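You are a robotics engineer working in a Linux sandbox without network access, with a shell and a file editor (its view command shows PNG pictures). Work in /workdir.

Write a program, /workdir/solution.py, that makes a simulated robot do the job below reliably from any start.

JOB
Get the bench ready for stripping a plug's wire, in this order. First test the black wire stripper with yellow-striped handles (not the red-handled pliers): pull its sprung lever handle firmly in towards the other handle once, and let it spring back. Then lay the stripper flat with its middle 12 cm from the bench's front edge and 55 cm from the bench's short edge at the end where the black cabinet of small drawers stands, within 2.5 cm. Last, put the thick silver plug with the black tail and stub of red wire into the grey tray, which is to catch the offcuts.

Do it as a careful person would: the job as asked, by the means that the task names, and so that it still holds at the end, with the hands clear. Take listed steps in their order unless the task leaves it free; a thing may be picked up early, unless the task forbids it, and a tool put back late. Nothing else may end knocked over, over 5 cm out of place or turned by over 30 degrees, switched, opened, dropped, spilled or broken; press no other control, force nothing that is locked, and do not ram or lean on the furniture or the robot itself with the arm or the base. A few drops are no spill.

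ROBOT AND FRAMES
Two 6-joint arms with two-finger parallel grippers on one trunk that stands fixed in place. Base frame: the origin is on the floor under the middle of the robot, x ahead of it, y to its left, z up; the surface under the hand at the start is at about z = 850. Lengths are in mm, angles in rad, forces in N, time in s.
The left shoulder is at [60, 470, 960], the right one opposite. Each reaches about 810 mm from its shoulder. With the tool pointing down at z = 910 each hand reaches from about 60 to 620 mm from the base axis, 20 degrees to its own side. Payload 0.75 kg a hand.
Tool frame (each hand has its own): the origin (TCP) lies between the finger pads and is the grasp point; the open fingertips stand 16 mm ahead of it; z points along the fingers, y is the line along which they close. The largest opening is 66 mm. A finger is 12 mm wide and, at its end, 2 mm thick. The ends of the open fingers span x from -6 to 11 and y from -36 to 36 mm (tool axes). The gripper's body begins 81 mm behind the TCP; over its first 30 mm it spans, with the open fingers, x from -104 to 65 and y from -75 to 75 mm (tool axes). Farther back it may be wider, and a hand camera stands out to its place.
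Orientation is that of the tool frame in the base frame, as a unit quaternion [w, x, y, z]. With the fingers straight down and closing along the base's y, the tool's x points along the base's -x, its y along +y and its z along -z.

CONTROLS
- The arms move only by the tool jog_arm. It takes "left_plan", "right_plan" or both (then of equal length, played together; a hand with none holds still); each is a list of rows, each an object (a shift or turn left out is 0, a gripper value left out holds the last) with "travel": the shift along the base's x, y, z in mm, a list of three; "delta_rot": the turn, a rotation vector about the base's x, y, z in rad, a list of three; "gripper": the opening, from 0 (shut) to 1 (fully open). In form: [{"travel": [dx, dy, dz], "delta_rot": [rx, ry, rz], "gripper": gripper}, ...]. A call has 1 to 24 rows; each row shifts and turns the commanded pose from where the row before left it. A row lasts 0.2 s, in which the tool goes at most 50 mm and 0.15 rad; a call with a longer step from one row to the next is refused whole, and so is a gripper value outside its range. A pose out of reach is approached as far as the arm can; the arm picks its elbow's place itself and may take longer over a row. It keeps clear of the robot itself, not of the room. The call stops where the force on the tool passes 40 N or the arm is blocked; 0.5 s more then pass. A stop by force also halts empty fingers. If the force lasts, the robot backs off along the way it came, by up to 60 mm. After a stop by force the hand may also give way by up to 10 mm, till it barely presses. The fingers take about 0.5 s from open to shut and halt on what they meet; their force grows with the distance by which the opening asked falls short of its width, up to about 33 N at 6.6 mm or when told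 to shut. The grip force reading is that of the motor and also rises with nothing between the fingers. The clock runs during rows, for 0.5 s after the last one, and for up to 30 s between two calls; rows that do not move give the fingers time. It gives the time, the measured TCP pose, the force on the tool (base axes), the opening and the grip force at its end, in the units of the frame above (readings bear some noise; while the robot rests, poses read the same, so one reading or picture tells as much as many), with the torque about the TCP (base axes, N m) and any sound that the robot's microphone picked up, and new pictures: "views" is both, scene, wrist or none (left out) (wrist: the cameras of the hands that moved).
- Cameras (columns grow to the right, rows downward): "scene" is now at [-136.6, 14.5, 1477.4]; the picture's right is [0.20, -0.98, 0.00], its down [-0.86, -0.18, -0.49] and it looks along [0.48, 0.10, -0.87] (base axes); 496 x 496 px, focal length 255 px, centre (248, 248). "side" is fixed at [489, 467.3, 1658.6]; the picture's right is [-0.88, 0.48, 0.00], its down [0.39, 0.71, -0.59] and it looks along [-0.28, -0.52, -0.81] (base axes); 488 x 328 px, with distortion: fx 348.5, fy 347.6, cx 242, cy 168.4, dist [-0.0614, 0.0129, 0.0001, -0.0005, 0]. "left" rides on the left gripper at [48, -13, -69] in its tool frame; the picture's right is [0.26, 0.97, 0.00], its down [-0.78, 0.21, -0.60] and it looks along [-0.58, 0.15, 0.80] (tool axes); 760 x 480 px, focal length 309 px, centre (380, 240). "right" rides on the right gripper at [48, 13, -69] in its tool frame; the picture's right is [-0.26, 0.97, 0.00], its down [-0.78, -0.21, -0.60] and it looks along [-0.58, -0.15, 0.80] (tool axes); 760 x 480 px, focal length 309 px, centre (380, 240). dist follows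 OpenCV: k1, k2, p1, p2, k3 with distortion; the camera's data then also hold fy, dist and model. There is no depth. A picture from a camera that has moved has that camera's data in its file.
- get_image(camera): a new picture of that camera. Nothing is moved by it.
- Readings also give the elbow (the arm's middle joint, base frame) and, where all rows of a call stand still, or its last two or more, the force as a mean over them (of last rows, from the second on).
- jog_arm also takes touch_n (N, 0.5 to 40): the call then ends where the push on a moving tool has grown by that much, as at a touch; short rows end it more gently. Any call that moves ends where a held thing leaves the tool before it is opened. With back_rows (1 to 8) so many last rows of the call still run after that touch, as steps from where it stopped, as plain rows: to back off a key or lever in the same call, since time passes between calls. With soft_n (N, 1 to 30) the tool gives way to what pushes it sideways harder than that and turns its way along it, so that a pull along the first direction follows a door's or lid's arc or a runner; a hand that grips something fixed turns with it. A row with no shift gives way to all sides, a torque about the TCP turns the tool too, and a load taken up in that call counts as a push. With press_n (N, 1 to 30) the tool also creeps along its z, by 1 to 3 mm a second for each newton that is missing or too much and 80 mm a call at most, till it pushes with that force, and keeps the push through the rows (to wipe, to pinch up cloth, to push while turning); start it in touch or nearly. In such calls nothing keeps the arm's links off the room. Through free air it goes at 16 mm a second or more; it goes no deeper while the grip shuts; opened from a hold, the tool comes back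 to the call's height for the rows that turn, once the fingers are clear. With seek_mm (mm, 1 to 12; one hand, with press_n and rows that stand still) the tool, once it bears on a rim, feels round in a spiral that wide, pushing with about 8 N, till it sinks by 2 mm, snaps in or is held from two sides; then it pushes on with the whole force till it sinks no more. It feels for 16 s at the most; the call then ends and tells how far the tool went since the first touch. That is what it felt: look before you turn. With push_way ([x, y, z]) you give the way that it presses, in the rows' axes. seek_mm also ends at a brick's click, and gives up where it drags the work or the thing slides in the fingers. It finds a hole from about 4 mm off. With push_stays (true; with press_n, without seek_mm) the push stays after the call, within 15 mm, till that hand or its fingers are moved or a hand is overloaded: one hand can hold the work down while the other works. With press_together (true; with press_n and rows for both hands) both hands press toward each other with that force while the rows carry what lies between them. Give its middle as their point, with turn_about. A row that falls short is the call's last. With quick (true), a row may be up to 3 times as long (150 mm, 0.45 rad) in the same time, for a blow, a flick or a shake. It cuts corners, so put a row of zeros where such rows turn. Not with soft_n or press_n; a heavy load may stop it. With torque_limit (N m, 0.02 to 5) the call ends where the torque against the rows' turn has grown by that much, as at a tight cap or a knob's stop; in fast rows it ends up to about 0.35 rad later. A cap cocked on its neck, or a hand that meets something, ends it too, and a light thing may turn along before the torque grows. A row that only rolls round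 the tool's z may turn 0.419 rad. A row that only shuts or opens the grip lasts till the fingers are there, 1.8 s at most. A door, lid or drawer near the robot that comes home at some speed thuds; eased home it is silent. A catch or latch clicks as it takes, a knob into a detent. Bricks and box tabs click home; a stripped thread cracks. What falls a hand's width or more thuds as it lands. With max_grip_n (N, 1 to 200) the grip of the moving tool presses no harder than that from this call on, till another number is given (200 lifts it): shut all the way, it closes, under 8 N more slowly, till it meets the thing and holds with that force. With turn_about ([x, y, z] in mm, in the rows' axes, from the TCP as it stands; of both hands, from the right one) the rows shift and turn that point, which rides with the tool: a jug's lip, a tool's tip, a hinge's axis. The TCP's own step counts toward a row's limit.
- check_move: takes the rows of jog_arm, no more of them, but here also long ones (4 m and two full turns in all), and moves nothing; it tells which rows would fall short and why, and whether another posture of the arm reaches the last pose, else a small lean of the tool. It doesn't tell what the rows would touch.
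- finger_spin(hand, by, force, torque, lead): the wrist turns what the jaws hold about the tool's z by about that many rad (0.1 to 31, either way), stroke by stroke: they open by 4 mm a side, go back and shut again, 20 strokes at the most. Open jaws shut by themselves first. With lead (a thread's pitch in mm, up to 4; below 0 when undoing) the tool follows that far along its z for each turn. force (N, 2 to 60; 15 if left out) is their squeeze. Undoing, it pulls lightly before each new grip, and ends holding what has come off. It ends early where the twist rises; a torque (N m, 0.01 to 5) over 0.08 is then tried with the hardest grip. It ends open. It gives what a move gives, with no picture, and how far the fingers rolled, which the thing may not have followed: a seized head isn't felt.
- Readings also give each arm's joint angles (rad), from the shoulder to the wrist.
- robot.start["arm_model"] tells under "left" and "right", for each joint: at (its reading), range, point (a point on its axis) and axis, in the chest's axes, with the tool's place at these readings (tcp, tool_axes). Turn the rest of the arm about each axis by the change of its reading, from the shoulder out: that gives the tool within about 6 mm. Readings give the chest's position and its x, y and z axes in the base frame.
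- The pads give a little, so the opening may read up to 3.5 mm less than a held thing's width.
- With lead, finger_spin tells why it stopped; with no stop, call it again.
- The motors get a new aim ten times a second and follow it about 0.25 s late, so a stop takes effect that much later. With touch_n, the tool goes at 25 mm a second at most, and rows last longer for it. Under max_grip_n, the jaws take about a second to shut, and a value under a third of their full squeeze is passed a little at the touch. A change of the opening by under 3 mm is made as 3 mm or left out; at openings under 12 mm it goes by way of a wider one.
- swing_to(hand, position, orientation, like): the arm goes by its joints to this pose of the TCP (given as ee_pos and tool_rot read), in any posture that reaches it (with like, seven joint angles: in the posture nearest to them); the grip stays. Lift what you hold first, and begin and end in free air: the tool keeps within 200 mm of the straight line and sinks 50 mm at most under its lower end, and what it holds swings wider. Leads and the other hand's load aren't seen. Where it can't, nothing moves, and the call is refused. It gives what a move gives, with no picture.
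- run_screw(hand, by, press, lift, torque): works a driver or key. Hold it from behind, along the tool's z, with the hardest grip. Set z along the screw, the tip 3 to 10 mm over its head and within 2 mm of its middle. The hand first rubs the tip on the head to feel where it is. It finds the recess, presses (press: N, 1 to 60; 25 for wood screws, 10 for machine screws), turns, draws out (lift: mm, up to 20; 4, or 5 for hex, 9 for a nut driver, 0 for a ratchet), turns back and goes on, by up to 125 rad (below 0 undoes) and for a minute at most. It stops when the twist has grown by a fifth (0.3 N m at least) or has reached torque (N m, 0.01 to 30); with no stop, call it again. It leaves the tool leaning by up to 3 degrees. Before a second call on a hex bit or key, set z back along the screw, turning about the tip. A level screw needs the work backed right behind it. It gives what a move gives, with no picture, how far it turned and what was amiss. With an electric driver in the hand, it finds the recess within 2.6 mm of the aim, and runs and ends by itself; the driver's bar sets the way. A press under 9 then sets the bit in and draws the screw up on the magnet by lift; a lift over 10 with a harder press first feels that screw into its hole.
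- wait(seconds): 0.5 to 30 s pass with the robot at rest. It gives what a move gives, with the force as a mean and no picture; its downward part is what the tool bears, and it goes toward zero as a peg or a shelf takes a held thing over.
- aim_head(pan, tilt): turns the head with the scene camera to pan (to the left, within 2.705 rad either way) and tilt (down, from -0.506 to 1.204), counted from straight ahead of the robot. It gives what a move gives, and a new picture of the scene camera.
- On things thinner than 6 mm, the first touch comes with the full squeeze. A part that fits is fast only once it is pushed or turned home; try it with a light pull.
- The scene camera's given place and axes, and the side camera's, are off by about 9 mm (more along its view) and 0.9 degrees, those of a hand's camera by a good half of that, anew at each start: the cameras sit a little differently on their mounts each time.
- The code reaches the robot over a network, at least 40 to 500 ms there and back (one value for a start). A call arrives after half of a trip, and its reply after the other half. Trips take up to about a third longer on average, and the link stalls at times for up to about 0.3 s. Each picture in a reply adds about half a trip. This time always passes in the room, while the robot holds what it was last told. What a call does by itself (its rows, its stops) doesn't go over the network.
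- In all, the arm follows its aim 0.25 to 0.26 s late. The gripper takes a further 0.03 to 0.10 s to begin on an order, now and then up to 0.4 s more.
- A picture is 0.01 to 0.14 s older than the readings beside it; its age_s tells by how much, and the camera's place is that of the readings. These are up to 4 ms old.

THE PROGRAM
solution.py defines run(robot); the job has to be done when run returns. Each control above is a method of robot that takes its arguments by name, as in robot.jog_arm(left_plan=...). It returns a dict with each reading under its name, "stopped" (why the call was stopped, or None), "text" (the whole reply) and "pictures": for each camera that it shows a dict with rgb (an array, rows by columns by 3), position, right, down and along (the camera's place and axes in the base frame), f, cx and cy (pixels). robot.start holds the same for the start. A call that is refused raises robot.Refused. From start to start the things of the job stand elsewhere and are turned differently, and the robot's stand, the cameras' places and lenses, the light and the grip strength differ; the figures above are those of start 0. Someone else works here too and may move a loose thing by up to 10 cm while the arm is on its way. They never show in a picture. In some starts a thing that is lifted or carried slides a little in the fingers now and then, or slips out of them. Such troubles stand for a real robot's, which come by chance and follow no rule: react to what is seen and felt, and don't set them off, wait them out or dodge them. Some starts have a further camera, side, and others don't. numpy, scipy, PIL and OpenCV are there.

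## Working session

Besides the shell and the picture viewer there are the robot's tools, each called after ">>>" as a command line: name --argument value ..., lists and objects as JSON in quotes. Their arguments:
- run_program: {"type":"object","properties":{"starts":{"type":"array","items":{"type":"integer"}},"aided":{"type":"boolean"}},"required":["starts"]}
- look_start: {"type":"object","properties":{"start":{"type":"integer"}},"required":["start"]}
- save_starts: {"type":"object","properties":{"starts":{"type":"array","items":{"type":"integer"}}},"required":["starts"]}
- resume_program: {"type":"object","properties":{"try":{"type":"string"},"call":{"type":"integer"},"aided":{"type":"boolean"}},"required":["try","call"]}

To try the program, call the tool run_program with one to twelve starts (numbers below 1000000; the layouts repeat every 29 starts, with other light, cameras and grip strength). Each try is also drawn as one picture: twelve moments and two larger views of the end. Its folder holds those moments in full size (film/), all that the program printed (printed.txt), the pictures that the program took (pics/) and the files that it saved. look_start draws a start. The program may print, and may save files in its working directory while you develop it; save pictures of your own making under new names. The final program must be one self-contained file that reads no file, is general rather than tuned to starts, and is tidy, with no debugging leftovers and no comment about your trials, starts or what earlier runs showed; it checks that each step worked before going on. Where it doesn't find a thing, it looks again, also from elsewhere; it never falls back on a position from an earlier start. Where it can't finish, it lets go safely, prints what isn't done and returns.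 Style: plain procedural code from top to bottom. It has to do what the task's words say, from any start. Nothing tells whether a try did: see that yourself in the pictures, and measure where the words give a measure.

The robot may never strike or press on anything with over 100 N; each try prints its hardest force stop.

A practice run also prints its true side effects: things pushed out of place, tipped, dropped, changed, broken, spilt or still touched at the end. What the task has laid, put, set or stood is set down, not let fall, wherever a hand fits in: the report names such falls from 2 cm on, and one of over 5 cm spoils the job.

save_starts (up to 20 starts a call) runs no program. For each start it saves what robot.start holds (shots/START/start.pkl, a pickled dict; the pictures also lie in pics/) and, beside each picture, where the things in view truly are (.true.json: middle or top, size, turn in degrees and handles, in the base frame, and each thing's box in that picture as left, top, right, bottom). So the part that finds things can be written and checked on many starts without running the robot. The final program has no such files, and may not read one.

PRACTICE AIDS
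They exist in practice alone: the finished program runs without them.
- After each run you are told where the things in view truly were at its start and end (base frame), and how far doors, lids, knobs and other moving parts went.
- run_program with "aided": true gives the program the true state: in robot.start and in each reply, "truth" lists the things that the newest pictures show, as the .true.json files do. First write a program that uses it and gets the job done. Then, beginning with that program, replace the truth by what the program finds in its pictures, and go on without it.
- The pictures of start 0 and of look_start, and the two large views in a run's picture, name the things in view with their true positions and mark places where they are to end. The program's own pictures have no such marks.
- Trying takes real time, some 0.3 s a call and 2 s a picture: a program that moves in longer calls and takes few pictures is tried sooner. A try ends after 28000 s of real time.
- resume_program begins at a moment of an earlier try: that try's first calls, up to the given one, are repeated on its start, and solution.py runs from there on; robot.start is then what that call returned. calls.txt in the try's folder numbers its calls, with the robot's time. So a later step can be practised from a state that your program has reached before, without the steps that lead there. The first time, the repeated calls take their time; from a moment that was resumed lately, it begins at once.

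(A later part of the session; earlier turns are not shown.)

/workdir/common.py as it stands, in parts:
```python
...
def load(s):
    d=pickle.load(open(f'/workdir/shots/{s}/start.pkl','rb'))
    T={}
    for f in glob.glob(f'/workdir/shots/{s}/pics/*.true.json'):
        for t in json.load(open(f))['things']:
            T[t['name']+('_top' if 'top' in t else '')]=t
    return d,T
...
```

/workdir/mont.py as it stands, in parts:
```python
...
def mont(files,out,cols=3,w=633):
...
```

View /workdir/o.png

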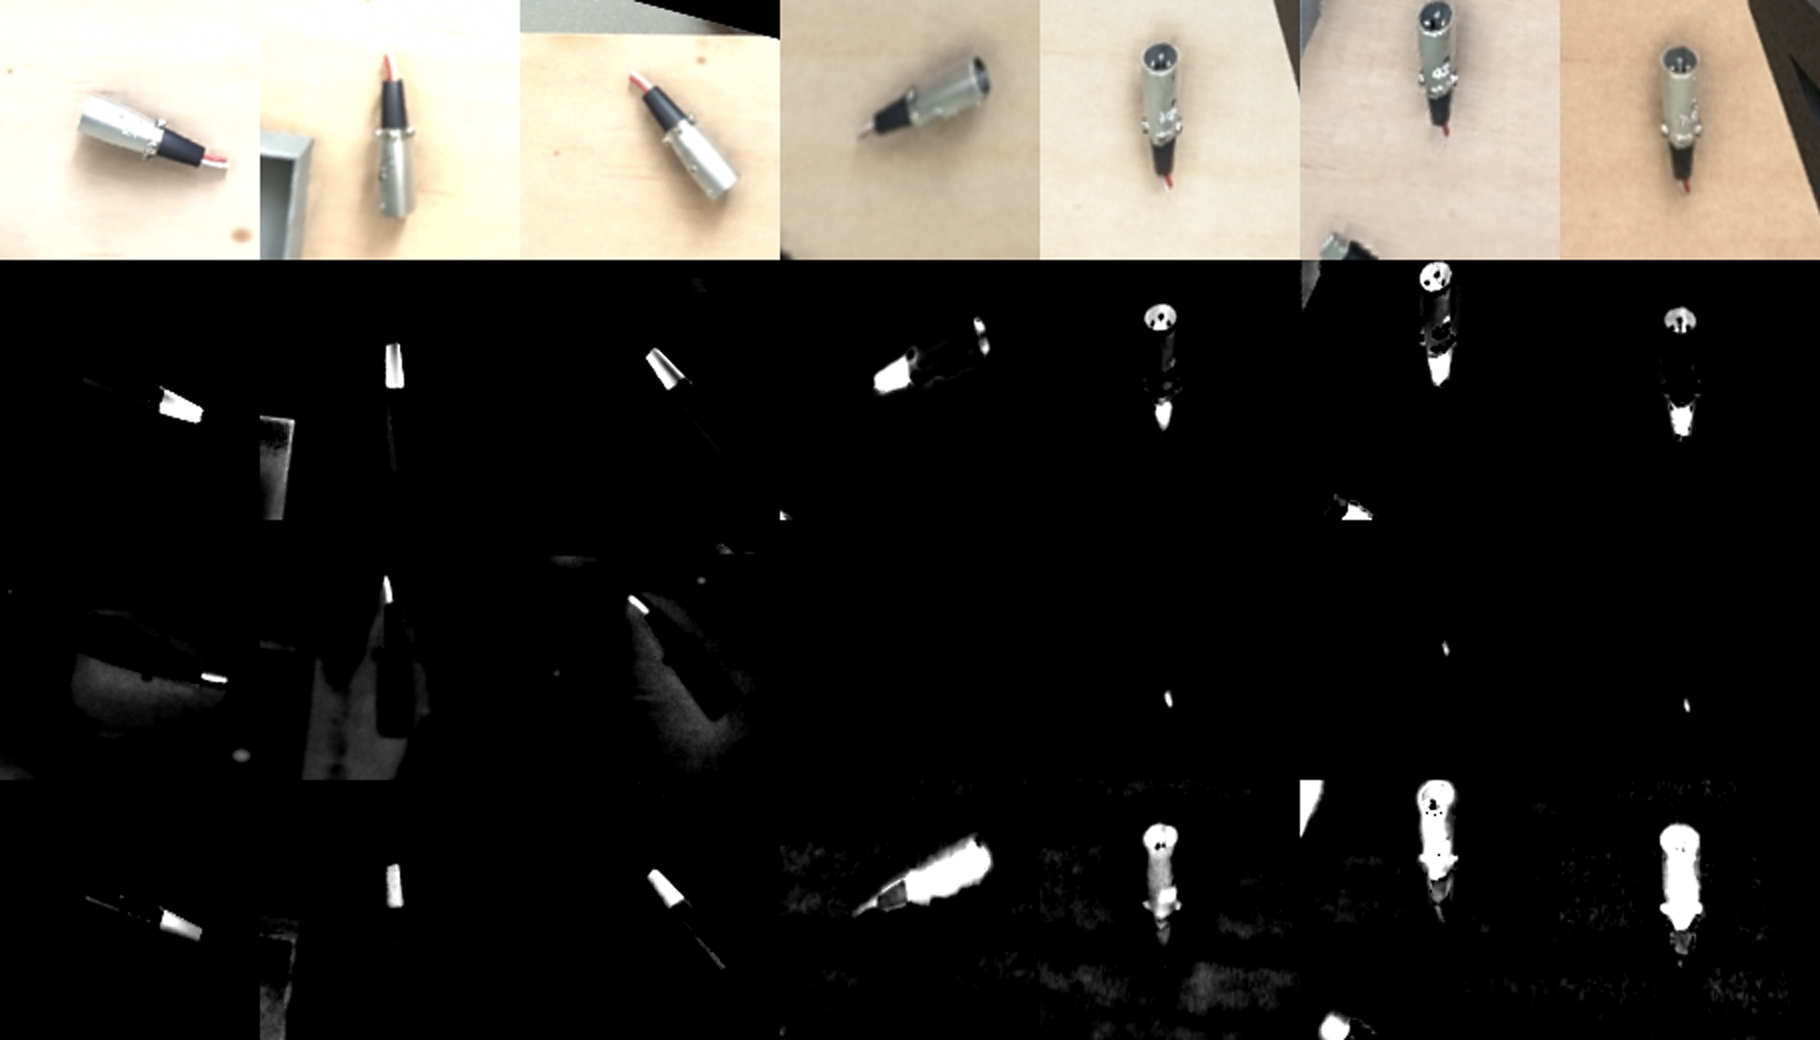

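```bash
cd /workdir && cat -n solution.py | sed -n 1,330p
```

```text
     1	"""Test the wire stripper, lay it at its place on the bench, and put the silver plug into the grey tray.
     2	
     3	Lengths are in mm and angles in rad. A hand's pose is [x, y, z, yaw, roll, pitch]: with all angles zero the
     4	fingers point down and the camera looks ahead; pitch leans the hand about the line along which the fingers close.
     5	"""
     6	import cv2
     7	import numpy as np
     8	from scipy.ndimage import gaussian_filter1d
     9	from scipy.optimize import least_squares
    10	from scipy.spatial.transform import Rotation
    11	
    12	BENCH_Z = 850.0
    13	FROM_FRONT, FROM_END = 120.0, 550.0
    14	FRONT, END = np.pi, np.pi / 2  # the directions in which these two edges lie
    15	FULL_OPENING = 66.0
    16	FINGERTIP = np.array([3.0, 0.0, 16.0])  # the middle between the fingertips, in the tool frame
    17	WRIST_BEHIND_TIPS = 216.0
    18	EASY_REACH = 535.0  # shoulder to wrist; a straighter arm mistakes its own friction for a collision
    19	UP = np.array([0.0, 0.0, 1.0])
    20	DOWNWARD = np.diag([-1.0, 1.0, -1.0])
    21	FINGER_EDGES = np.array([[(8, 34.7, 16), (14.2, 47.3, -14)], [(8, 33, 16), (-2, 33, 16)],
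    22	                         [(-2, 33, 16), (-12.2, 35.7, -14)]])
    23	
    24	# The things as seen from above: for each kind of part, strokes (points, width); width 0 fills the outline.
    25	# The stripper's origin is its rivet, with x toward the handles; the plug's x points to its tail.
    26	STRIPPER = {"z": 860.0, "yaws": range(0, 360, 4), "rim": 8, "parts": {
    27	    "dark": [([(0, 0), (0, 0)], 22), ([(-14, 7), (-53, 8)], 11), ([(-14, -7), (-53, -8)], 11),
    28	             ([(10, 4), (34, 15)], 7), ([(10, -4), (34, -15)], 7)],
    29	    "yellow": [([(43, 17.3), (100, 28)], 7), ([(44, -20), (58, -24.4), (72, -27.4), (100, -30.5)], 7)],
    30	    "handle": [([(34, 15.6), (107, 29)], 10), ([(36, -17), (58, -24.4), (72, -27.4), (107, -31)], 10)]}}
    31	PLUG = {"z": 857.0, "yaws": range(0, 360, 4), "rim": 7, "parts": {
    32	    "black": [([(8, 0), (22, 0)], 10)], "red": [([(28, 0), (36, 0)], 4)], "silver": [([(-30, 0), (-5, 0)], 16)]}}
    33	TRAY = {"z": 875.0, "yaws": range(0, 180, 3), "rim": 12, "parts": {
    34	    "grey": [([(-55, -45), (55, -45), (55, 45), (-55, 45)], 0)]}}
    35	STRIPES = np.array([[(41.4, -18.9), (48, -21.2), (58, -24.4), (72, -27.4), (85, -29), (96, -30.1), (103.7, -30.9)],
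    36	                    [(40.1, 16.6), (48, 18.2), (58, 20.1), (72, 22.7), (85, 25.3), (96, 27.3), (102.3, 28.5)]])
    37	STRIPPER_MIDDLE = np.array([27.8, -11.9, 0.0])
    38	SQUEEZE_SPOT = np.array([62.0, -2.2, 0.0])
    39	CARRY_SPOT, CARRY_TURN = np.array([45.0, 17.6, 0.0]), 0.19
    40	PLUG_SPOT, PLUG_RADIUS = np.array([-16.0, 0.0, 0.0]), 9.5
    41	
    42	
    43	# ---------------------------------------------------------------- geometry
    44	
    45	def turn_z(angle):
    46	    return Rotation.from_rotvec([0.0, 0.0, angle]).as_matrix()
    47	
    48	
    49	def turned(angles):
    50	    return Rotation.from_euler("ZXY", angles).as_matrix()
    51	
    52	
    53	def wrap(angle, about=0.0, period=2 * np.pi):
    54	    return about + (angle - about + period / 2) % period - period / 2
    55	
    56	
    57	def heading(rotation):
    58	    return np.arctan2(rotation[1, 0], rotation[0, 0])
    59	
    60	
    61	def tool_frame(reply, hand):
    62	    w, x, y, z = reply[hand + "_tool_rot"]
    63	    return np.array(reply[hand + "_ee_pos"], float), Rotation.from_quat([x, y, z, w]).as_matrix()
    64	
    65	
    66	# ---------------------------------------------------------------- pictures
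    67	
    68	def project(view, points):
    69	    """Pixel indices (column, row) of points."""
    70	    local = (np.asarray(points, float) - view["position"]) @ view["axes"].T
    71	    return local[..., :2] / np.maximum(local[..., 2:], 1.0) * view["f"] + view["centre"]
    72	
    73	
    74	def sample(image, pixels):
    75	    return cv2.remap(image, pixels.astype(np.float32), None, cv2.INTER_LINEAR)
    76	
    77	
    78	def plain_view(picture):
    79	    """A picture's camera, its colours as logarithms, and the mask of the pixels that are free to use."""
    80	    return {"light": np.log(picture["rgb"].astype(np.float32) + 12), "f": picture["f"],
    81	            "position": np.array(picture["position"], float),
    82	            "axes": np.array([picture["right"], picture["down"], picture["along"]], float),
    83	            "centre": np.array([picture["cx"], picture["cy"]]) - 0.5,
    84	            "free": np.ones(picture["rgb"].shape[:2], np.float32)}
    85	
    86	
    87	def view_in_frame(view, origin, rotation):
    88	    return dict(view, position=(view["position"] - origin) @ rotation, axes=view["axes"] @ rotation)
    89	
    90	
    91	def find_mount(reply, hand):
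    92	    """Where a hand's camera sits in the tool frame, from the outline of the open fingers, and how clear that is."""
    93	    view = view_in_frame(plain_view(reply["pictures"][hand]), *tool_frame(reply, hand))
    94	    points, normals = [], []
    95	    for side in (-1, 1):
    96	        inside = project(view, [3, 33 * side, 8])
    97	        for edge in FINGER_EDGES * [1, side, 1]:
    98	            a, b = project(view, edge)
    99	            normal = np.array([b[1] - a[1], a[0] - b[0]]) / np.linalg.norm(b - a)
   100	            points += list(np.linspace(edge[0], edge[1], 12)[1:-1])
   101	            normals += [normal * np.sign(normal @ (a - inside))] * 10
   102	    points, normals = np.array(points), np.array(normals)
   103	    grey = cv2.GaussianBlur(view["light"].mean(2), (0, 0), 0.8)
   104	    shift = np.zeros(3)
   105	    for span, step, gap in ((19.5, 1.5, 4), (3, 0.5, 2), (0.75, 0.15, 1)):
   106	        steps = np.arange(-span, span + step / 2, step)
   107	        shifts = shift + np.stack(np.meshgrid(steps, steps, steps), -1).reshape(-1, 3)
   108	        pixels = project(view, points - shifts[:, None])
   109	        contrast = np.tanh(sample(grey, pixels + gap * normals) - sample(grey, pixels - gap * normals)).mean(1)
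   110	        shift = shifts[contrast.argmax()]
   111	    return view["position"] + shift, contrast.max()
   112	
   113	
   114	def hand_view(reply, hand, mount):
   115	    """A hand camera's picture, seen from the camera's true mount, with the fingers masked out."""
   116	    position, rotation = tool_frame(reply, hand)
   117	    view = dict(plain_view(reply["pictures"][hand]), position=position + rotation @ mount)
   118	    inner = reply[hand + "_opening"] / 2
   119	    for side in (-1, 1):
   120	        tip = [(x, side * (inner + y), 17) for x in (-3, 9) for y in (-1, 3)]
   121	        root = [(x, side * (inner + y), -14) for x in (-12, 17) for y in (-1, 16)]
   122	        tip, root = (project(view, position + np.array(part) @ rotation.T) for part in (tip, root))
   123	        outline = np.vstack([tip, tip + 8 * (root - tip)]).astype(np.int32)
   124	        cv2.fillConvexPoly(view["free"], cv2.convexHull(outline), 0)
   125	    return view
   126	
   127	
   128	def ramp(value, low, high):
   129	    return np.clip((value - low) / (high - low), 0, 1)
   130	
   131	
   132	def local_mean(image, mask, size):
   133	    """The mean of the masked pixels round each pixel."""
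   134	    total, weight = (cv2.blur(cv2.blur(part.astype(np.float32), (size, size)), (size, size))
   135	                     for part in (image * mask, mask))
   136	    return (total + 1e-3 * image[mask].mean()) / (weight + 1e-3)
   137	
   138	
   139	def cue_maps(view, xs, ys, z):
   140	    """The picture laid on a level plane, rows along x: how much each place looks like each kind of part.
   141	
   142	    The maps run from 0 to 1. Light and tint count relative to the surface round about.
   143	    """
   144	    pixels = project(view, np.stack(np.meshgrid(xs, ys, [z], indexing="ij"), -1)[:, :, 0])
   145	    light, seen = sample(view["light"], pixels), sample(view["free"], pixels) > 0.99
   146	    if seen.sum() < 100:
   147	        return None
   148	    size = int(120 / (xs[1] - xs[0])) | 1
   149	    grey, redness, yellowness = light.mean(2), light[..., 0] - light[..., 1], light[..., 1] - light[..., 2]
   150	    bright = seen & (grey >= np.percentile(grey[seen], 80) - 0.4)
   151	    exposed = light.max(2) < np.log(262)
   152	    bare = bright & exposed if (bright & exposed).sum() > 100 else bright
   153	    unlike = np.maximum(*(np.abs(tint - np.median(tint[bare])) for tint in (redness, yellowness)))
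   154	    bare = bare & (unlike <= max(0.06, np.median(unlike[bare])))
   155	    shade = local_mean(grey, bright, size) - grey
   156	    redness, yellowness = (tint - local_mean(tint, bare, size) for tint in (redness, yellowness))
   157	    coolness = -(redness + yellowness) * exposed
   158	    dark, yellow = ramp(shade, 0.3, 0.9), ramp(yellowness, 0.1, 0.35)
   159	    cues = {"dark": dark, "yellow": yellow, "handle": np.maximum(ramp(shade, 0.15, 0.5), yellow),
   160	            "black": dark * ramp(coolness, -0.04, 0.06), "red": ramp(redness, 0.1, 0.35),
   161	            "silver": ramp(coolness, 0.02, 0.12) * ramp(shade, 1.4, 0.9),
   162	            "grey": ramp(coolness + 0.1 * np.minimum(shade, 0.8), 0.07, 0.2) * ramp(shade, 0.0, 0.2)}
   163	    return {cue: np.where(seen, value, 0.5 * (cue == "grey")).astype(np.float32) for cue, value in cues.items()}
   164	
   165	
   166	def stencils(shape, yaw, step):
   167	    """For each part of a shape, the weights that set it against a rim round the whole."""
   168	    size = max(np.linalg.norm(line, axis=1).max() + width / 2
   169	               for strokes in shape["parts"].values() for line, width in strokes)
   170	    half = int((size + shape["rim"] + 4) / step) + 1
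   171	    masks = {}
   172	    for cue, strokes in shape["parts"].items():
   173	        mask = np.zeros((3 * (2 * half + 1),) * 2, np.uint8)
   174	        for line, width in strokes:
   175	            points = (np.array(line) @ turn_z(yaw)[:2, :2].T)[:, ::-1]
   176	            points = np.round((points / step + half) * 3 + 1).astype(np.int32)
   177	            if width:
   178	                cv2.polylines(mask, [points], False, 255, max(1, round(3 * width / step)))
   179	            else:
   180	                cv2.fillConvexPoly(mask, points, 255)
   181	        masks[cue] = cv2.resize(mask, None, fx=1 / 3, fy=1 / 3, interpolation=cv2.INTER_AREA).astype(np.float32)
   182	    away = cv2.distanceTransform((sum(masks.values()) < 64).astype(np.uint8), cv2.DIST_L2, 3) * step
   183	    rim = ((away > 2) & (away <= 2 + shape["rim"])).astype(np.float32)
   184	    return {cue: mask / mask.sum() - rim / rim.sum() for cue, mask in masks.items()}
   185	
   186	
   187	def match(view, shape, centre, span, step, count=1):
   188	    """The likeliest places of a shape within span of centre, best first."""
   189	    pad = len(next(iter(stencils(shape, 0, step).values()))) // 2
   190	    xs, ys = (middle + step * np.arange(-int(half / step) - pad, int(half / step) + pad + 1)
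   191	              for middle, half in zip(centre, np.broadcast_to(span, 2)))
   192	    maps = cue_maps(view, xs, ys, shape["z"])
   193	    if maps is None:
   194	        return []
   195	    xs, ys = xs[pad:-pad], ys[pad:-pad]
   196	    best = np.full((2 + len(shape["parts"]), len(xs), len(ys)), -1, np.float32)
   197	    for yaw in np.radians(shape["yaws"]):
   198	        parts = np.array([cv2.matchTemplate(maps[cue], weights, cv2.TM_CCORR)
   199	                          for cue, weights in stencils(shape, yaw, step).items()])
   200	        trial = np.concatenate([parts.mean(0)[None], np.full_like(parts[:1], yaw), parts])
   201	        best = np.where(trial[0] > best[0], trial, best)
   202	    found = []
   203	    for _ in range(count):
   204	        i, j = np.unravel_index(best[0].argmax(), best[0].shape)
   205	        score, yaw, *parts = best[:, i, j].tolist()
   206	        found.append({"origin": np.array([xs[i], ys[j], BENCH_Z]), "rotation": turn_z(yaw), "score": score,
   207	                      **dict(zip(shape["parts"], parts))})
   208	        best[0][np.hypot(xs[:, None] - xs[i], ys - ys[j]) < 50] = -1
   209	    return found
   210	
   211	
   212	def stripper_outline():
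   213	    """Points round the yellow stripes and the rivet: place, outward direction, and the colour that marks them."""
   214	    outline = []
   215	    yellow, white = (0.5, 0.5, -1.0), (0.3, 0.3, 0.3)
   216	    for stripe in STRIPES:
   217	        line = np.c_[stripe, np.full(len(stripe), 13.5)]
   218	        along = np.gradient(line, axis=0)
   219	        along /= np.linalg.norm(along, axis=1)[:, None]
   220	        outline += [(line[0], -along[0], yellow), (line[-1], along[-1], yellow)] * 2
   221	        for point, across, width in zip(line[1:-1], np.cross(along, UP)[1:-1], (2.5, 3, 3, 3.2, 3)):
   222	            outline += [(point + width * way, way, yellow) for way in (across, -across)]
   223	    for angle in np.arange(8) * np.pi / 4:
   224	        way = turn_z(angle)[:, 0]
   225	        outline.append((3.85 * way + 13.8 * UP, way, white))
   226	    return [np.array(column) for column in zip(*outline)]
   227	
   228	
   229	def fit_stripper(view, guess):
   230	    """The stripper's pose in all six freedoms; its score is the share of the outline that fits."""
   231	    points, outward, colours = stripper_outline()
   232	    image = cv2.GaussianBlur(np.exp(view["light"]), (0, 0), 0.7)
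   233	    pose = first = np.r_[guess["origin"], heading(guess["rotation"]), 0, 0]
   234	
   235	    def pixels(pose, local):
   236	        return project(view, pose[:3] + local @ turned(pose[3:]).T)
   237	
   238	    def misses(pose):
   239	        return np.sum((pixels(pose, points) - edges) * normals, 1)
   240	
   241	    def cost(pose):
   242	        sag = (view["position"] - pose[:3]) @ turned(pose[3:])[:, 2] - (view["position"][2] - BENCH_Z)
   243	        return np.r_[np.arcsinh(misses(pose)[clear] / (0.3 * reach)), sag / 4,
   244	                     (pose - first) / [30, 30, 30, 1, 0.04, 0.04]]
   245	
   246	    for reach in (6.0, 4.0, 2.5, 2.0):
   247	        offsets = np.linspace(-reach, reach, 25)
   248	        lines = pixels(pose, points[:, None] + offsets[:, None] * outward[:, None])
   249	        fall = -np.gradient(np.einsum("nsc,nc->ns", sample(image, lines), colours), offsets, axis=1)
   250	        clear = (fall.max(1) > 8) & (sample(view["free"], lines).min(1) > 0.99)
   251	        weight = np.maximum(fall - 0.6 * fall.max(1, keepdims=True), 1e-9)
   252	        edges = np.einsum("ns,nsc->nc", weight / weight.sum(1, keepdims=True), lines)
   253	        tangents = pixels(pose, points + np.cross(outward, UP)) - pixels(pose, points)
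   254	        normals = tangents[:, ::-1] * [1, -1] / np.linalg.norm(tangents, axis=1)[:, None]
   255	        pose = least_squares(cost, pose, x_scale=[1, 1, 1, 0.01, 0.01, 0.01]).x
   256	    return {"origin": pose[:3], "rotation": turned(pose[3:]), "score": np.mean(clear & (np.abs(misses(pose)) < 1.5))}
   257	
   258	
   259	def spot_on(thing, spot):
   260	    return thing["origin"] + thing["rotation"] @ spot
   261	
   262	
   263	def see_stripper(view, near, span):
   264	    for rough in match(view, STRIPPER, near, span, 2.0):
   265	        stripper = fit_stripper(view, rough)
   266	        print("  stripper", round(rough["score"], 2), round(stripper["score"], 2), stripper["origin"].round(1), Rotation.from_matrix(stripper["rotation"]).as_euler("ZXY", degrees=True).round(1))  # DEBUG
   267	        if rough["score"] > 0.25 and stripper["score"] > 0.55:
   268	            return stripper
   269	    return None
   270	
   271	
   272	def see_plug(view, near, span):
   273	    for plug in match(view, PLUG, near, span, 1.0, 3):
   274	        print("  plug", plug["origin"][:2].round(), round(np.degrees(heading(plug["rotation"]))), [round(plug[k], 2) for k in ("black", "red", "silver")])  # DEBUG
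   275	        if plug["black"] > 0.5 and plug["red"] > 0.08 and plug["silver"] > 0.15 and plug["score"] > 0.42:
   276	            return plug
   277	    return None
   278	
   279	
   280	def see_tray(view, near, span):
   281	    for tray in match(view, TRAY, near, span, 1.5):
   282	        print("  tray", tray["origin"][:2].round(), round(np.degrees(heading(tray["rotation"]))), round(tray["score"], 2))  # DEBUG
   283	        if tray["score"] > 0.5:
   284	            return tray
   285	    return None
   286	
   287	
   288	def edge_distance(view, point, direction, low, high, blur):
   289	    """How far from a point on the bench its edge lies in about that direction, or None if no edge shows there."""
   290	    tone = view["light"].mean(2) + view["light"][..., 0] - view["light"][..., 2]
   291	    outs, alongs = np.arange(low - 20, high + 20, 1.0), np.arange(-200, 201, 4.0)
   292	    grid = np.stack(np.meshgrid(outs, alongs, [0.0], indexing="ij"), -1)[:, :, 0]
   293	    scores = np.zeros(len(outs) - 40)
   294	    for angle in direction + np.radians(np.arange(-9, 9.1, 0.5)):
   295	        pixels = project(view, point + grid @ turn_z(angle).T)
   296	        values, seen = sample(tone, pixels), sample(view["free"], pixels) > 0.99
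   297	        falls = []
   298	        for gap in (blur, 15):
   299	            both = np.roll(seen, gap, 0) & np.roll(seen, -gap, 0)
   300	            fall = np.tanh(2 * (np.roll(values, gap, 0) - np.roll(values, -gap, 0))) * both
   301	            falls.append(fall.sum(1) / (both.sum(1) + 8))
   302	        scores = np.maximum(scores, gaussian_filter1d(np.minimum(falls[0], 1.5 * falls[1]), blur / 2)[20:-20])
   303	    if scores.max() < 0.3:
   304	        return None
   305	    first = np.argmax(scores > 0.7 * scores.max())
   306	    print("  edge", round(direction, 1), round(outs[20 + first + scores[first:first + 3 * blur].argmax()], 1), scores[first:first + 3 * blur].max().round(2), round(outs[20 + scores.argmax()], 1), scores.max().round(2))  # DEBUG
   307	    return outs[20 + first + scores[first:first + 3 * blur].argmax()]
   308	
   309	
   310	# ---------------------------------------------------------------- moving
   311	
   312	def bearing(rig, hand, place):
   313	    """The direction from a hand's shoulder to a place; the wrist rolls almost half a turn either way from it."""
   314	    away = place[:2] - rig["shoulder"][hand][:2]
   315	    return np.arctan2(away[1], away[0])
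   316	
   317	
   318	def hand_pose(rig, hand):
   319	    position, rotation = tool_frame(rig["reply"], hand)
   320	    yaw, roll, pitch = Rotation.from_matrix(rotation @ DOWNWARD).as_euler("ZXY")
   321	    return np.r_[position, wrap(yaw, bearing(rig, hand, position)), roll, pitch]
   322	
   323	
   324	def opening(rig, hand):
   325	    return rig["reply"][hand + "_opening"]
   326	
   327	
   328	def lean_for(rig, hand, place, yaw, standoff=0.0, roll_cost=2.0):
   329	    """Angles with the least lean that bring the fingertips to standoff short of a place, with the arm at ease."""
   330	    rolls, pitches = (grid.ravel() for grid in np.meshgrid(*[np.radians(np.arange(-45, 46))] * 2))
```

```bash
cd /workdir && cat -n solution.py | sed -n 330,700p
```

```text
   330	    rolls, pitches = (grid.ravel() for grid in np.meshgrid(*[np.radians(np.arange(-45, 46))] * 2))
   331	    angles = np.c_[np.full_like(rolls, yaw), rolls, pitches]
   332	    wrists = place + (WRIST_BEHIND_TIPS + standoff) * turned(angles)[:, :, 2]
   333	    strain = np.maximum(np.linalg.norm(wrists - rig["shoulder"][hand], axis=1) - EASY_REACH, 0)
   334	    return angles[np.argmin(pitches ** 2 + roll_cost * rolls ** 2 + (strain / 44) ** 2)]
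   335	
   336	
   337	def tips_at(place, angles, standoff=0.0):
   338	    """The pose that has the fingertips standoff short of a place."""
   339	    return np.r_[place - turned(angles) @ DOWNWARD @ (FINGERTIP + standoff * UP), angles]
   340	
   341	
   342	def move(rig, hand, pose, width=None, pace=40.0):
   343	    """Go straight from where the hand is to a pose; tells whether nothing stopped it."""
   344	    start = hand_pose(rig, hand)
   345	    count = int(max(np.linalg.norm((pose - start)[:3]) / pace, np.abs(pose - start)[3:].sum() / 0.14)) + 1
   346	    path = np.linspace(start, pose, count + 1)
   347	    rows = [{"travel": (b - a)[:3].tolist(),
   348	             "delta_rot": Rotation.from_matrix(turned(b[3:]) @ turned(a[3:]).T).as_rotvec().tolist()}
   349	            for a, b in zip(path, path[1:])]
   350	    if width is not None:
   351	        rows[0]["gripper"] = width / FULL_OPENING
   352	    for first in range(0, count, 24):
   353	        rig["reply"] = rig["robot"].jog_arm(**{hand + "_plan": rows[first:first + 24]})
   354	        debug(rig, hand, pose)  # DEBUG
   355	        if rig["reply"]["stopped"]:
   356	            return False
   357	    return True
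   358	
   359	
   360	def settle(rig, hand, pose, tolerance=1.5, tries=3, pace=25.0):
   361	    """Move, then make up for what the soft joints have left over; tells whether nothing stopped it."""
   362	    for _ in range(tries):
   363	        if not move(rig, hand, pose, pace=pace):
   364	            return False
   365	        if np.linalg.norm((hand_pose(rig, hand) - pose)[:3]) < tolerance:
   366	            break
   367	    return True
   368	
   369	
   370	def rise(rig, hand, z):
   371	    """Go straight up until the hand is at least that high."""
   372	    pose = hand_pose(rig, hand)
   373	    for _ in range(4):
   374	        if hand_pose(rig, hand)[2] < z - 3:
   375	            move(rig, hand, np.r_[pose[:2], z, pose[3:]], pace=25.0)
   376	
   377	
   378	def set_fingers(rig, hand, width, hold_rows=2, **options):
   379	    rows = [{"gripper": width / FULL_OPENING}] + [{}] * hold_rows
   380	    rig["reply"] = rig["robot"].jog_arm(**{hand + "_plan": rows}, **options)
   381	    debug(rig, hand, None)  # DEBUG
   382	    return opening(rig, hand)
   383	
   384	
   385	def look(rig, hand):
   386	    rig["reply"] = rig["robot"].jog_arm(**{hand + "_plan": [{}]}, views="wrist")
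   387	    rig.setdefault("log", []).append((hand, rig["mount"][hand], rig["reply"]))  # DEBUG
   388	    return hand_view(rig["reply"], hand, rig["mount"][hand])
   389	
   390	
   391	def fly(rig, hand, pose, width=FULL_OPENING):
   392	    """Take the empty hand to a pose, well above the things on the bench."""
   393	    if np.linalg.norm((hand_pose(rig, hand) - pose)[:2]) > 40:
   394	        rise(rig, hand, BENCH_Z + 100)
   395	    return move(rig, hand, pose, width)
   396	
   397	
   398	def park(rig, hand):
   399	    """Take the empty hand aside, out of the head camera's way."""
   400	    shoulder = rig["shoulder"][hand]
   401	    fly(rig, hand, np.array([shoulder[0] + 250, shoulder[1] * 0.95, BENCH_Z + 220, 0, 0, 0]))
   402	
   403	
   404	def debug(rig, hand, pose):  # DEBUG
   405	    r = rig["reply"]; now = hand_pose(rig, hand)  # DEBUG
   406	    wrist = np.linalg.norm(now[:3] + 200 * turned(now[3:])[:, 2] - rig["shoulder"][hand])  # DEBUG
   407	    print(f"{hand[0]} t{r['clock']:.0f}", now[:3].round(1), np.degrees(now[3:]).round(), "err", "" if pose is None else (now - pose)[:3].round(1), f"w{wrist:.0f} F{np.linalg.norm(r[hand + '_force']):.0f} Fz{r[hand + '_force'][2]:.0f} o{r[hand + '_opening']} g{r[hand + '_grasp_force']:.0f}", r["stopped"] or "", [k + str(r[k]) for k in r if "reach" in k or "sound" in k or "heard" in k] or "")  # DEBUG
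   408	
   409	
   410	# ---------------------------------------------------------------- finding
   411	
   412	def scan_bench(rig, pan=0.15):
   413	    """From the head camera: the bench's two edges, roughly, and the likely places of the things."""
   414	    rig["reply"] = rig["robot"].aim_head(pan=pan, tilt=0.9)
   415	    rig.setdefault("log", []).append(("scene", None, rig["reply"]))  # DEBUG
   416	    view = plain_view(rig["reply"]["pictures"]["scene"])
   417	    ahead = edge_distance(view, np.array([500.0, 0.0, BENCH_Z]), FRONT, 50, 450, 5)
   418	    if ahead is None:
   419	        return None
   420	    front = 500 - ahead
   421	    end = edge_distance(view, np.array([front + 200, 0.0, BENCH_Z]), END, 350, 900, 7)
   422	    if end is None:
   423	        return None
   424	    centre, span = (front + 200, 0), (190, 520)
   425	    return {"front": front, "end": end, "stripper": match(view, STRIPPER, centre, span, 2.5, 2),
   426	            "plug": match(view, PLUG, centre, span, 2.5, 5), "tray": match(view, TRAY, centre, span, 2.5, 2)}
   427	
   428	
   429	def hand_yaw(rig, hand, thing, turn=0.0):
   430	    """The yaw that sets the fingers across a thing: with the camera on its +x side if the wrist rolls that far."""
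   431	    ahead = bearing(rig, hand, thing["origin"])
   432	    yaw = wrap(heading(thing["rotation"]) + turn + np.pi, ahead)
   433	    return yaw if hand == "left" and abs(yaw - ahead) < 2.4 else wrap(yaw, ahead, np.pi)
   434	
   435	
   436	def close_in(rig, hand, see, thing, spot, standoffs, roll_cost):
   437	    """Come down over a spot on a thing in stages, following it in the pictures; gives the thing as last seen."""
   438	    stage = 0
   439	    for _ in range(len(standoffs) + 5):
   440	        place, standoff = spot_on(thing, spot), standoffs[stage]
   441	        angles = lean_for(rig, hand, place, hand_yaw(rig, hand, thing), standoff, roll_cost)
   442	        pose = tips_at(place, angles, standoff)
   443	        fly(rig, hand, pose)
   444	        if stage == len(standoffs) - 1:
   445	            settle(rig, hand, pose, tolerance=3.0, tries=2)
   446	        seen = see(look(rig, hand), thing["origin"], 130 if stage == 0 else 40)
   447	        if seen is None:
   448	            if stage == 0:
   449	                return None
   450	            stage = 0
   451	            continue
   452	        moved = np.linalg.norm(spot_on(seen, spot) - place) > 6 + 0.15 * standoff
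   453	        twisted = abs(wrap(heading(seen["rotation"]) - heading(thing["rotation"]))) > 0.1 + 0.002 * standoff
   454	        thing = seen
   455	        if not (moved or twisted):
   456	            stage += 1
   457	        if stage == len(standoffs):
   458	            return thing
   459	    return None
   460	
   461	
   462	def over_stripper(rig, guess, standoffs=(160, 85, 35)):
   463	    return close_in(rig, "left", see_stripper, guess, SQUEEZE_SPOT, standoffs, 25.0)
   464	
   465	
   466	# ---------------------------------------------------------------- the steps
   467	
   468	def land_on_stripper(rig, stripper, spot, turn, angles):
   469	    """Lower the left fingertips to the bench at a spot on the stripper; tells whether they got there."""
   470	    level = stripper["rotation"] @ turn_z(-heading(stripper["rotation"]))
   471	    yaw, roll, pitch = Rotation.from_matrix(level @ turned(angles)).as_euler("ZXY")
   472	    pose = tips_at(spot_on(stripper, spot + (1.5 + 5 * abs(np.sin(angles[2]))) * UP), [wrap(yaw, angles[0]), roll, pitch])
   473	    settle(rig, "left", pose + np.r_[22 * UP, 0, 0, 0])
   474	    settle(rig, "left", pose, tolerance=1.0, pace=10.0)
   475	    return hand_pose(rig, "left")[2] - pose[2] < 4
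   476	
   477	
   478	def test_stripper(rig, stripper):
   479	    angles = lean_for(rig, "left", spot_on(stripper, SQUEEZE_SPOT), hand_yaw(rig, "left", stripper), 0, 25.0)
   480	    print("landed", land_on_stripper(rig, stripper, SQUEEZE_SPOT, 0, angles))
   481	    see_stripper(look(rig, "left"), stripper["origin"], 20)
   482	    set_fingers(rig, "left", 0, 6)
   483	    look(rig, "left")
   484	    set_fingers(rig, "left", FULL_OPENING, 3)
   485	    see_stripper(look(rig, "left"), stripper["origin"], 20)
   486	    rise(rig, "left", BENCH_Z + 50)
   487	
   488	
   489	def measure_gaps(rig, stripper, bench):
   490	    """How far the stripper's middle lies from the front edge and from the end, each measured within one picture."""
   491	    middle = spot_on(stripper, STRIPPER_MIDDLE)
   492	    gaps = []
   493	    for direction, rough in ((END, bench["end"] - middle[1]), (FRONT, middle[0] - bench["front"])):
   494	        if direction == END:
   495	            pose, width = np.r_[middle[0] - 5, middle[1] + rough / 2, BENCH_Z + 300, -0.3, 0, 0], 8
   496	        else:
   497	            place = middle + [-0.15 * rough, 30, 0]
   498	            pose, width = tips_at(place, lean_for(rig, "left", place, -np.pi / 2, 200), 200), FULL_OPENING
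   499	        fly(rig, "left", pose, width)
   500	        view = look(rig, "left")
   501	        seen = see_stripper(view, stripper["origin"], 130)
   502	        if seen is None:
   503	            return None
   504	        level = seen["rotation"] @ turn_z(-heading(seen["rotation"]))
   505	        view = view_in_frame(view, spot_on(seen, STRIPPER_MIDDLE), level)
   506	        gaps.append(edge_distance(view, np.zeros(3), direction, max(rough - 130, 40), rough + 130, 3))
   507	    return None if None in gaps else (gaps[1], gaps[0], seen)
   508	
   509	
   510	def carry_stripper(rig, stripper, shift):
   511	    place = spot_on(stripper, CARRY_SPOT)
   512	    yaw = hand_yaw(rig, "left", stripper, CARRY_TURN)
   513	    angles = max((lean_for(rig, "left", at, yaw, 0, 25.0) for at in (place, place + shift)), key=lambda a: abs(a[2]))
   514	    set_fingers(rig, "left", 28, 0)
   515	    print("landed", land_on_stripper(rig, stripper, CARRY_SPOT, CARRY_TURN, angles))
   516	    look(rig, "left")
   517	    set_fingers(rig, "left", 0, 3)
   518	    pose = hand_pose(rig, "left")
   519	    rise(rig, "left", pose[2] + 22)
   520	    look(rig, "left")
   521	    goal = pose + np.r_[shift, 0, 0, 0]
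   522	    move(rig, "left", np.r_[goal[:2], hand_pose(rig, "left")[2], goal[3:]], pace=20.0)
   523	    look(rig, "left")
   524	    settle(rig, "left", goal, pace=10.0, tries=4)
   525	    set_fingers(rig, "left", 26)
   526	    rise(rig, "left", pose[2] + 45)
   527	    return dict(stripper, origin=stripper["origin"] + shift)
   528	
   529	
   530	def put_plug(rig, plug, tray):
   531	    place = spot_on(plug, PLUG_SPOT) + PLUG_RADIUS * UP
   532	    angles = lean_for(rig, "right", place, hand_yaw(rig, "right", plug))
   533	    roll, pitch = np.abs(angles[1:])
   534	    beyond = (PLUG_RADIUS - 1.5 - (PLUG_RADIUS + 2) * np.sin(roll) - 5 * np.sin(pitch)) / (np.cos(roll) * np.cos(pitch))
   535	    set_fingers(rig, "right", 38, 0)
   536	    settle(rig, "right", tips_at(place, angles, 18))
   537	    settle(rig, "right", tips_at(place, angles, -beyond), pace=10.0)
   538	    look(rig, "right")
   539	    set_fingers(rig, "right", 0, 3)
   540	    pose = hand_pose(rig, "right")
   541	    held = (plug["origin"] + PLUG_RADIUS * UP - pose[:3]) @ turned(pose[3:])
   542	    rise(rig, "right", pose[2] + 36)
   543	    look(rig, "right")
   544	    angles = np.array([wrap(heading(tray["rotation"]), pose[3], np.pi), 0, pose[5]])
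   545	    goal = np.r_[tray["origin"] + (PLUG_RADIUS + 1) * UP - turned(angles) @ held, angles]
   546	    move(rig, "right", np.r_[goal[:2], hand_pose(rig, "right")[2], goal[3:]], pace=20.0)
   547	    see_tray(look(rig, "right"), tray["origin"], 40)
   548	    settle(rig, "right", goal, pace=10.0, tries=4)
   549	    set_fingers(rig, "right", 30)
   550	    rise(rig, "right", pose[2] + 90)
   551	    set_fingers(rig, "right", FULL_OPENING)
   552	    look(rig, "right")
   553	
   554	
   555	def run(robot):
   556	    np.set_printoptions(suppress=True)  # DEBUG
   557	    start, hands = robot.start, ("left", "right")
   558	    rig = {"robot": robot, "reply": start, "mount": {hand: find_mount(start, hand)[0] for hand in hands},
   559	           "shoulder": {hand: np.add(start["chest position"], start["arm_model"][hand]["point"][1]) for hand in hands}}
   560	    try:  # DEBUG
   561	        for hand in hands:
   562	            park(rig, hand)
   563	        bench = scan_bench(rig)
   564	        print(bench["front"], bench["end"], [(f["origin"][:2], round(f["score"], 2)) for f in bench["plug"][:3]])
   565	        stripper = over_stripper(rig, bench["stripper"][0])
   566	        test_stripper(rig, stripper)
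   567	        for _ in range(3):
   568	            front, end, stripper = measure_gaps(rig, stripper, bench)
   569	            shift = np.array([FROM_FRONT - front, end - FROM_END, 0])
   570	            print("shift", shift)
   571	            if np.linalg.norm(shift) < 12:
   572	                break
   573	            stripper = carry_stripper(rig, over_stripper(rig, stripper), shift)
   574	        park(rig, "left")
   575	        tray = close_in(rig, "right", see_tray, bench["tray"][0], np.zeros(3), (160, 90), 2.0)
   576	        plug = close_in(rig, "right", see_plug, bench["plug"][0], PLUG_SPOT, (160, 85, 40), 2.0)
   577	        put_plug(rig, plug, tray)
   578	        park(rig, "right")
   579	    finally:  # DEBUG
   580	        import pickle; pickle.dump(rig["log"], open("log.pkl", "wb"))  # DEBUG
```

```bash
cd /workdir && cat common.py mont.py t5.py t6.py; ls; ls runs
```

```text
import pickle, json, glob, numpy as np, cv2
from scipy.spatial.transform import Rotation as Rot
def R_of(q): return Rot.from_quat([q[1],q[2],q[3],q[0]]).as_matrix()
def load(s):
    d=pickle.load(open(f'/workdir/shots/{s}/start.pkl','rb'))
    T={}
    for f in glob.glob(f'/workdir/shots/{s}/pics/*.true.json'):
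        for t in json.load(open(f))['things']:
            T[t['name']+('_top' if 'top' in t else '')]=t
    return d,T
def proj(p,X):
    X=np.atleast_2d(np.array(X,float))-np.array(p['position'])
    z=X@np.array(p['along'])
    return np.stack([p['cx']+p['f']*(X@np.array(p['right']))/z,p['cy']+p['f']*(X@np.array(p['down']))/z],-1)
def ortho(p,x0,x1,y0,y1,z=850,res=1.0):
    xs=np.arange(x1,x0,-res); ys=np.arange(y1,y0,-res)
    Y,X=np.meshgrid(ys,xs)
    P=np.stack([X,Y,np.full_like(X,z)],-1).reshape(-1,3)
    uv=proj(p,P).reshape(X.shape+(2,)).astype(np.float32)
    return cv2.remap(p['rgb'],uv[...,0]-0.5,uv[...,1]-0.5,cv2.INTER_CUBIC)
import sys, cv2, numpy as np, os
def mont(files,out,cols=3,w=633):
    ims=[]
    for f in files:
        im=cv2.imread(f) if isinstance(f,str) else f
        h=int(w*480/760)
        sc=min(w/im.shape[1],h/im.shape[0])
        im=cv2.resize(im,None,fx=sc,fy=sc,interpolation=cv2.INTER_AREA)
        c=np.zeros((h,w,3),np.uint8); c[:im.shape[0],:im.shape[1]]=im[:h,:w]
        if isinstance(f,str): cv2.putText(c,os.path.basename(f)[:-4],(5,h-8),0,0.6,(0,255,255),2)
        ims.append(c)
    while len(ims)%cols: ims.append(ims[0]*0)
    cv2.imwrite(out,np.vstack([np.hstack(ims[i:i+cols]) for i in range(0,len(ims),cols)]))
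if __name__=='__main__':
    mont(sys.argv[3:],'/workdir/m.png',int(sys.argv[1]),int(sys.argv[2]))
import pickle,sys
from solution import *
from common import load
def show(v,c,sh=PLUG,span=130,step=1.0): print([(np.linalg.norm(f['origin'][:2]-c[:2]).round(),[round(f[k],2) for k in sh['parts']]) for f in match(v,sh,c,span,step,3)])
L=pickle.load(open('runs/006_start3/log.pkl','rb')); h,m,r=L[-1]
show(hand_view(r,h,m),np.array([316,-49]))
for s in range(40):
    d,T=load(s); m,_=find_mount(d,'right'); v=hand_view(d,'right',m); c=np.array(T['xlr plug']['centre']); u=turn_z(np.radians(T['xlr plug']['yaw']))[:,0]
    if sample(v['free'],project(v,[c-45*u,c,c+45*u])[None]).min()>.9: print(s,end=' '); show(v,c)
for s in (0,3,8,12):
    L=pickle.load(open(f'runs/005_start{s}/log.pkl','rb')); d,T=load(s); b=T['workbench front strip_top']['top']; print(s,b[0]-140,b[1]+900)
    for t,r in L[-3:-1]:
        class Rb:
            def aim_head(self,**k): return r
        o=scan_bench({'robot':Rb()}); print(o['front'],o['end'],[(f["origin"][:2], round(f["score"], 2)) for f in o["plug"][:2]],[round(f['score'],2) for f in o['tray']+o['stripper']])
import pickle,sys
from solution import *
from common import load
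rows=[]
for s in (3,14,33,5,7,23,36):
    d,T=load(s); m,_=find_mount(d,'right'); v=hand_view(d,'right',m); c=np.array(T['xlr plug']['centre'])
    xs=np.arange(-190,190,1.)+c[0]; ys=np.arange(-190,190,1.)+c[1]; M=cue_maps(v,xs,ys,857)
    px=project(v,np.stack(np.meshgrid(xs,ys,[857],indexing='ij'),-1)[:,:,0]); im=sample(d['pictures']['right']['rgb'],px)
    rows.append(np.vstack([a[125:255,125:255] for a in [im]+[np.dstack([M[k]*255]*3) for k in ('black','red','silver')]]).astype(np.uint8))
cv2.imwrite('o.png',cv2.resize(np.hstack(rows)[...,::-1],None,fx=2,fy=2,interpolation=cv2.INTER_CUBIC))
ba.py
collect_old.py
common.py
fr.py
ft.py
ft2.py
ft3.py
ft4.py
kin.py
kp.py
kps.pkl
m.png
m_left.png
m_right.png
m_scene0.png
m_scene1.png
m_scene2.png
mont.py
o.png
pics
pn.py
runs
shots
solution.py
start0
t1.py
t2.py
t3.py
t4.py
t5.py
t6.py
tab.py
vis.py
003_start8
004_start0
005_start0
005_start12
005_start3
005_start8
006_start3
```

```bash
cd /workdir && cat > t7.py <<'E'
import pickle,sys
from solution import *
from common import load
from mont import mont
ims=[]
for s in (3,14,33,5,7,23):
    d,T=load(s); ims.append(d['pictures']['right']['rgb'][...,::-1].copy())
L=pickle.load(open('runs/006_start3/log.pkl','rb'))
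for h,m,r in L[-3:]: ims.append(r['pictures'][h]['rgb'][...,::-1].copy())
mont(ims,'o.png',3,600)
E
python t7.py
```

```text
(no output)
```

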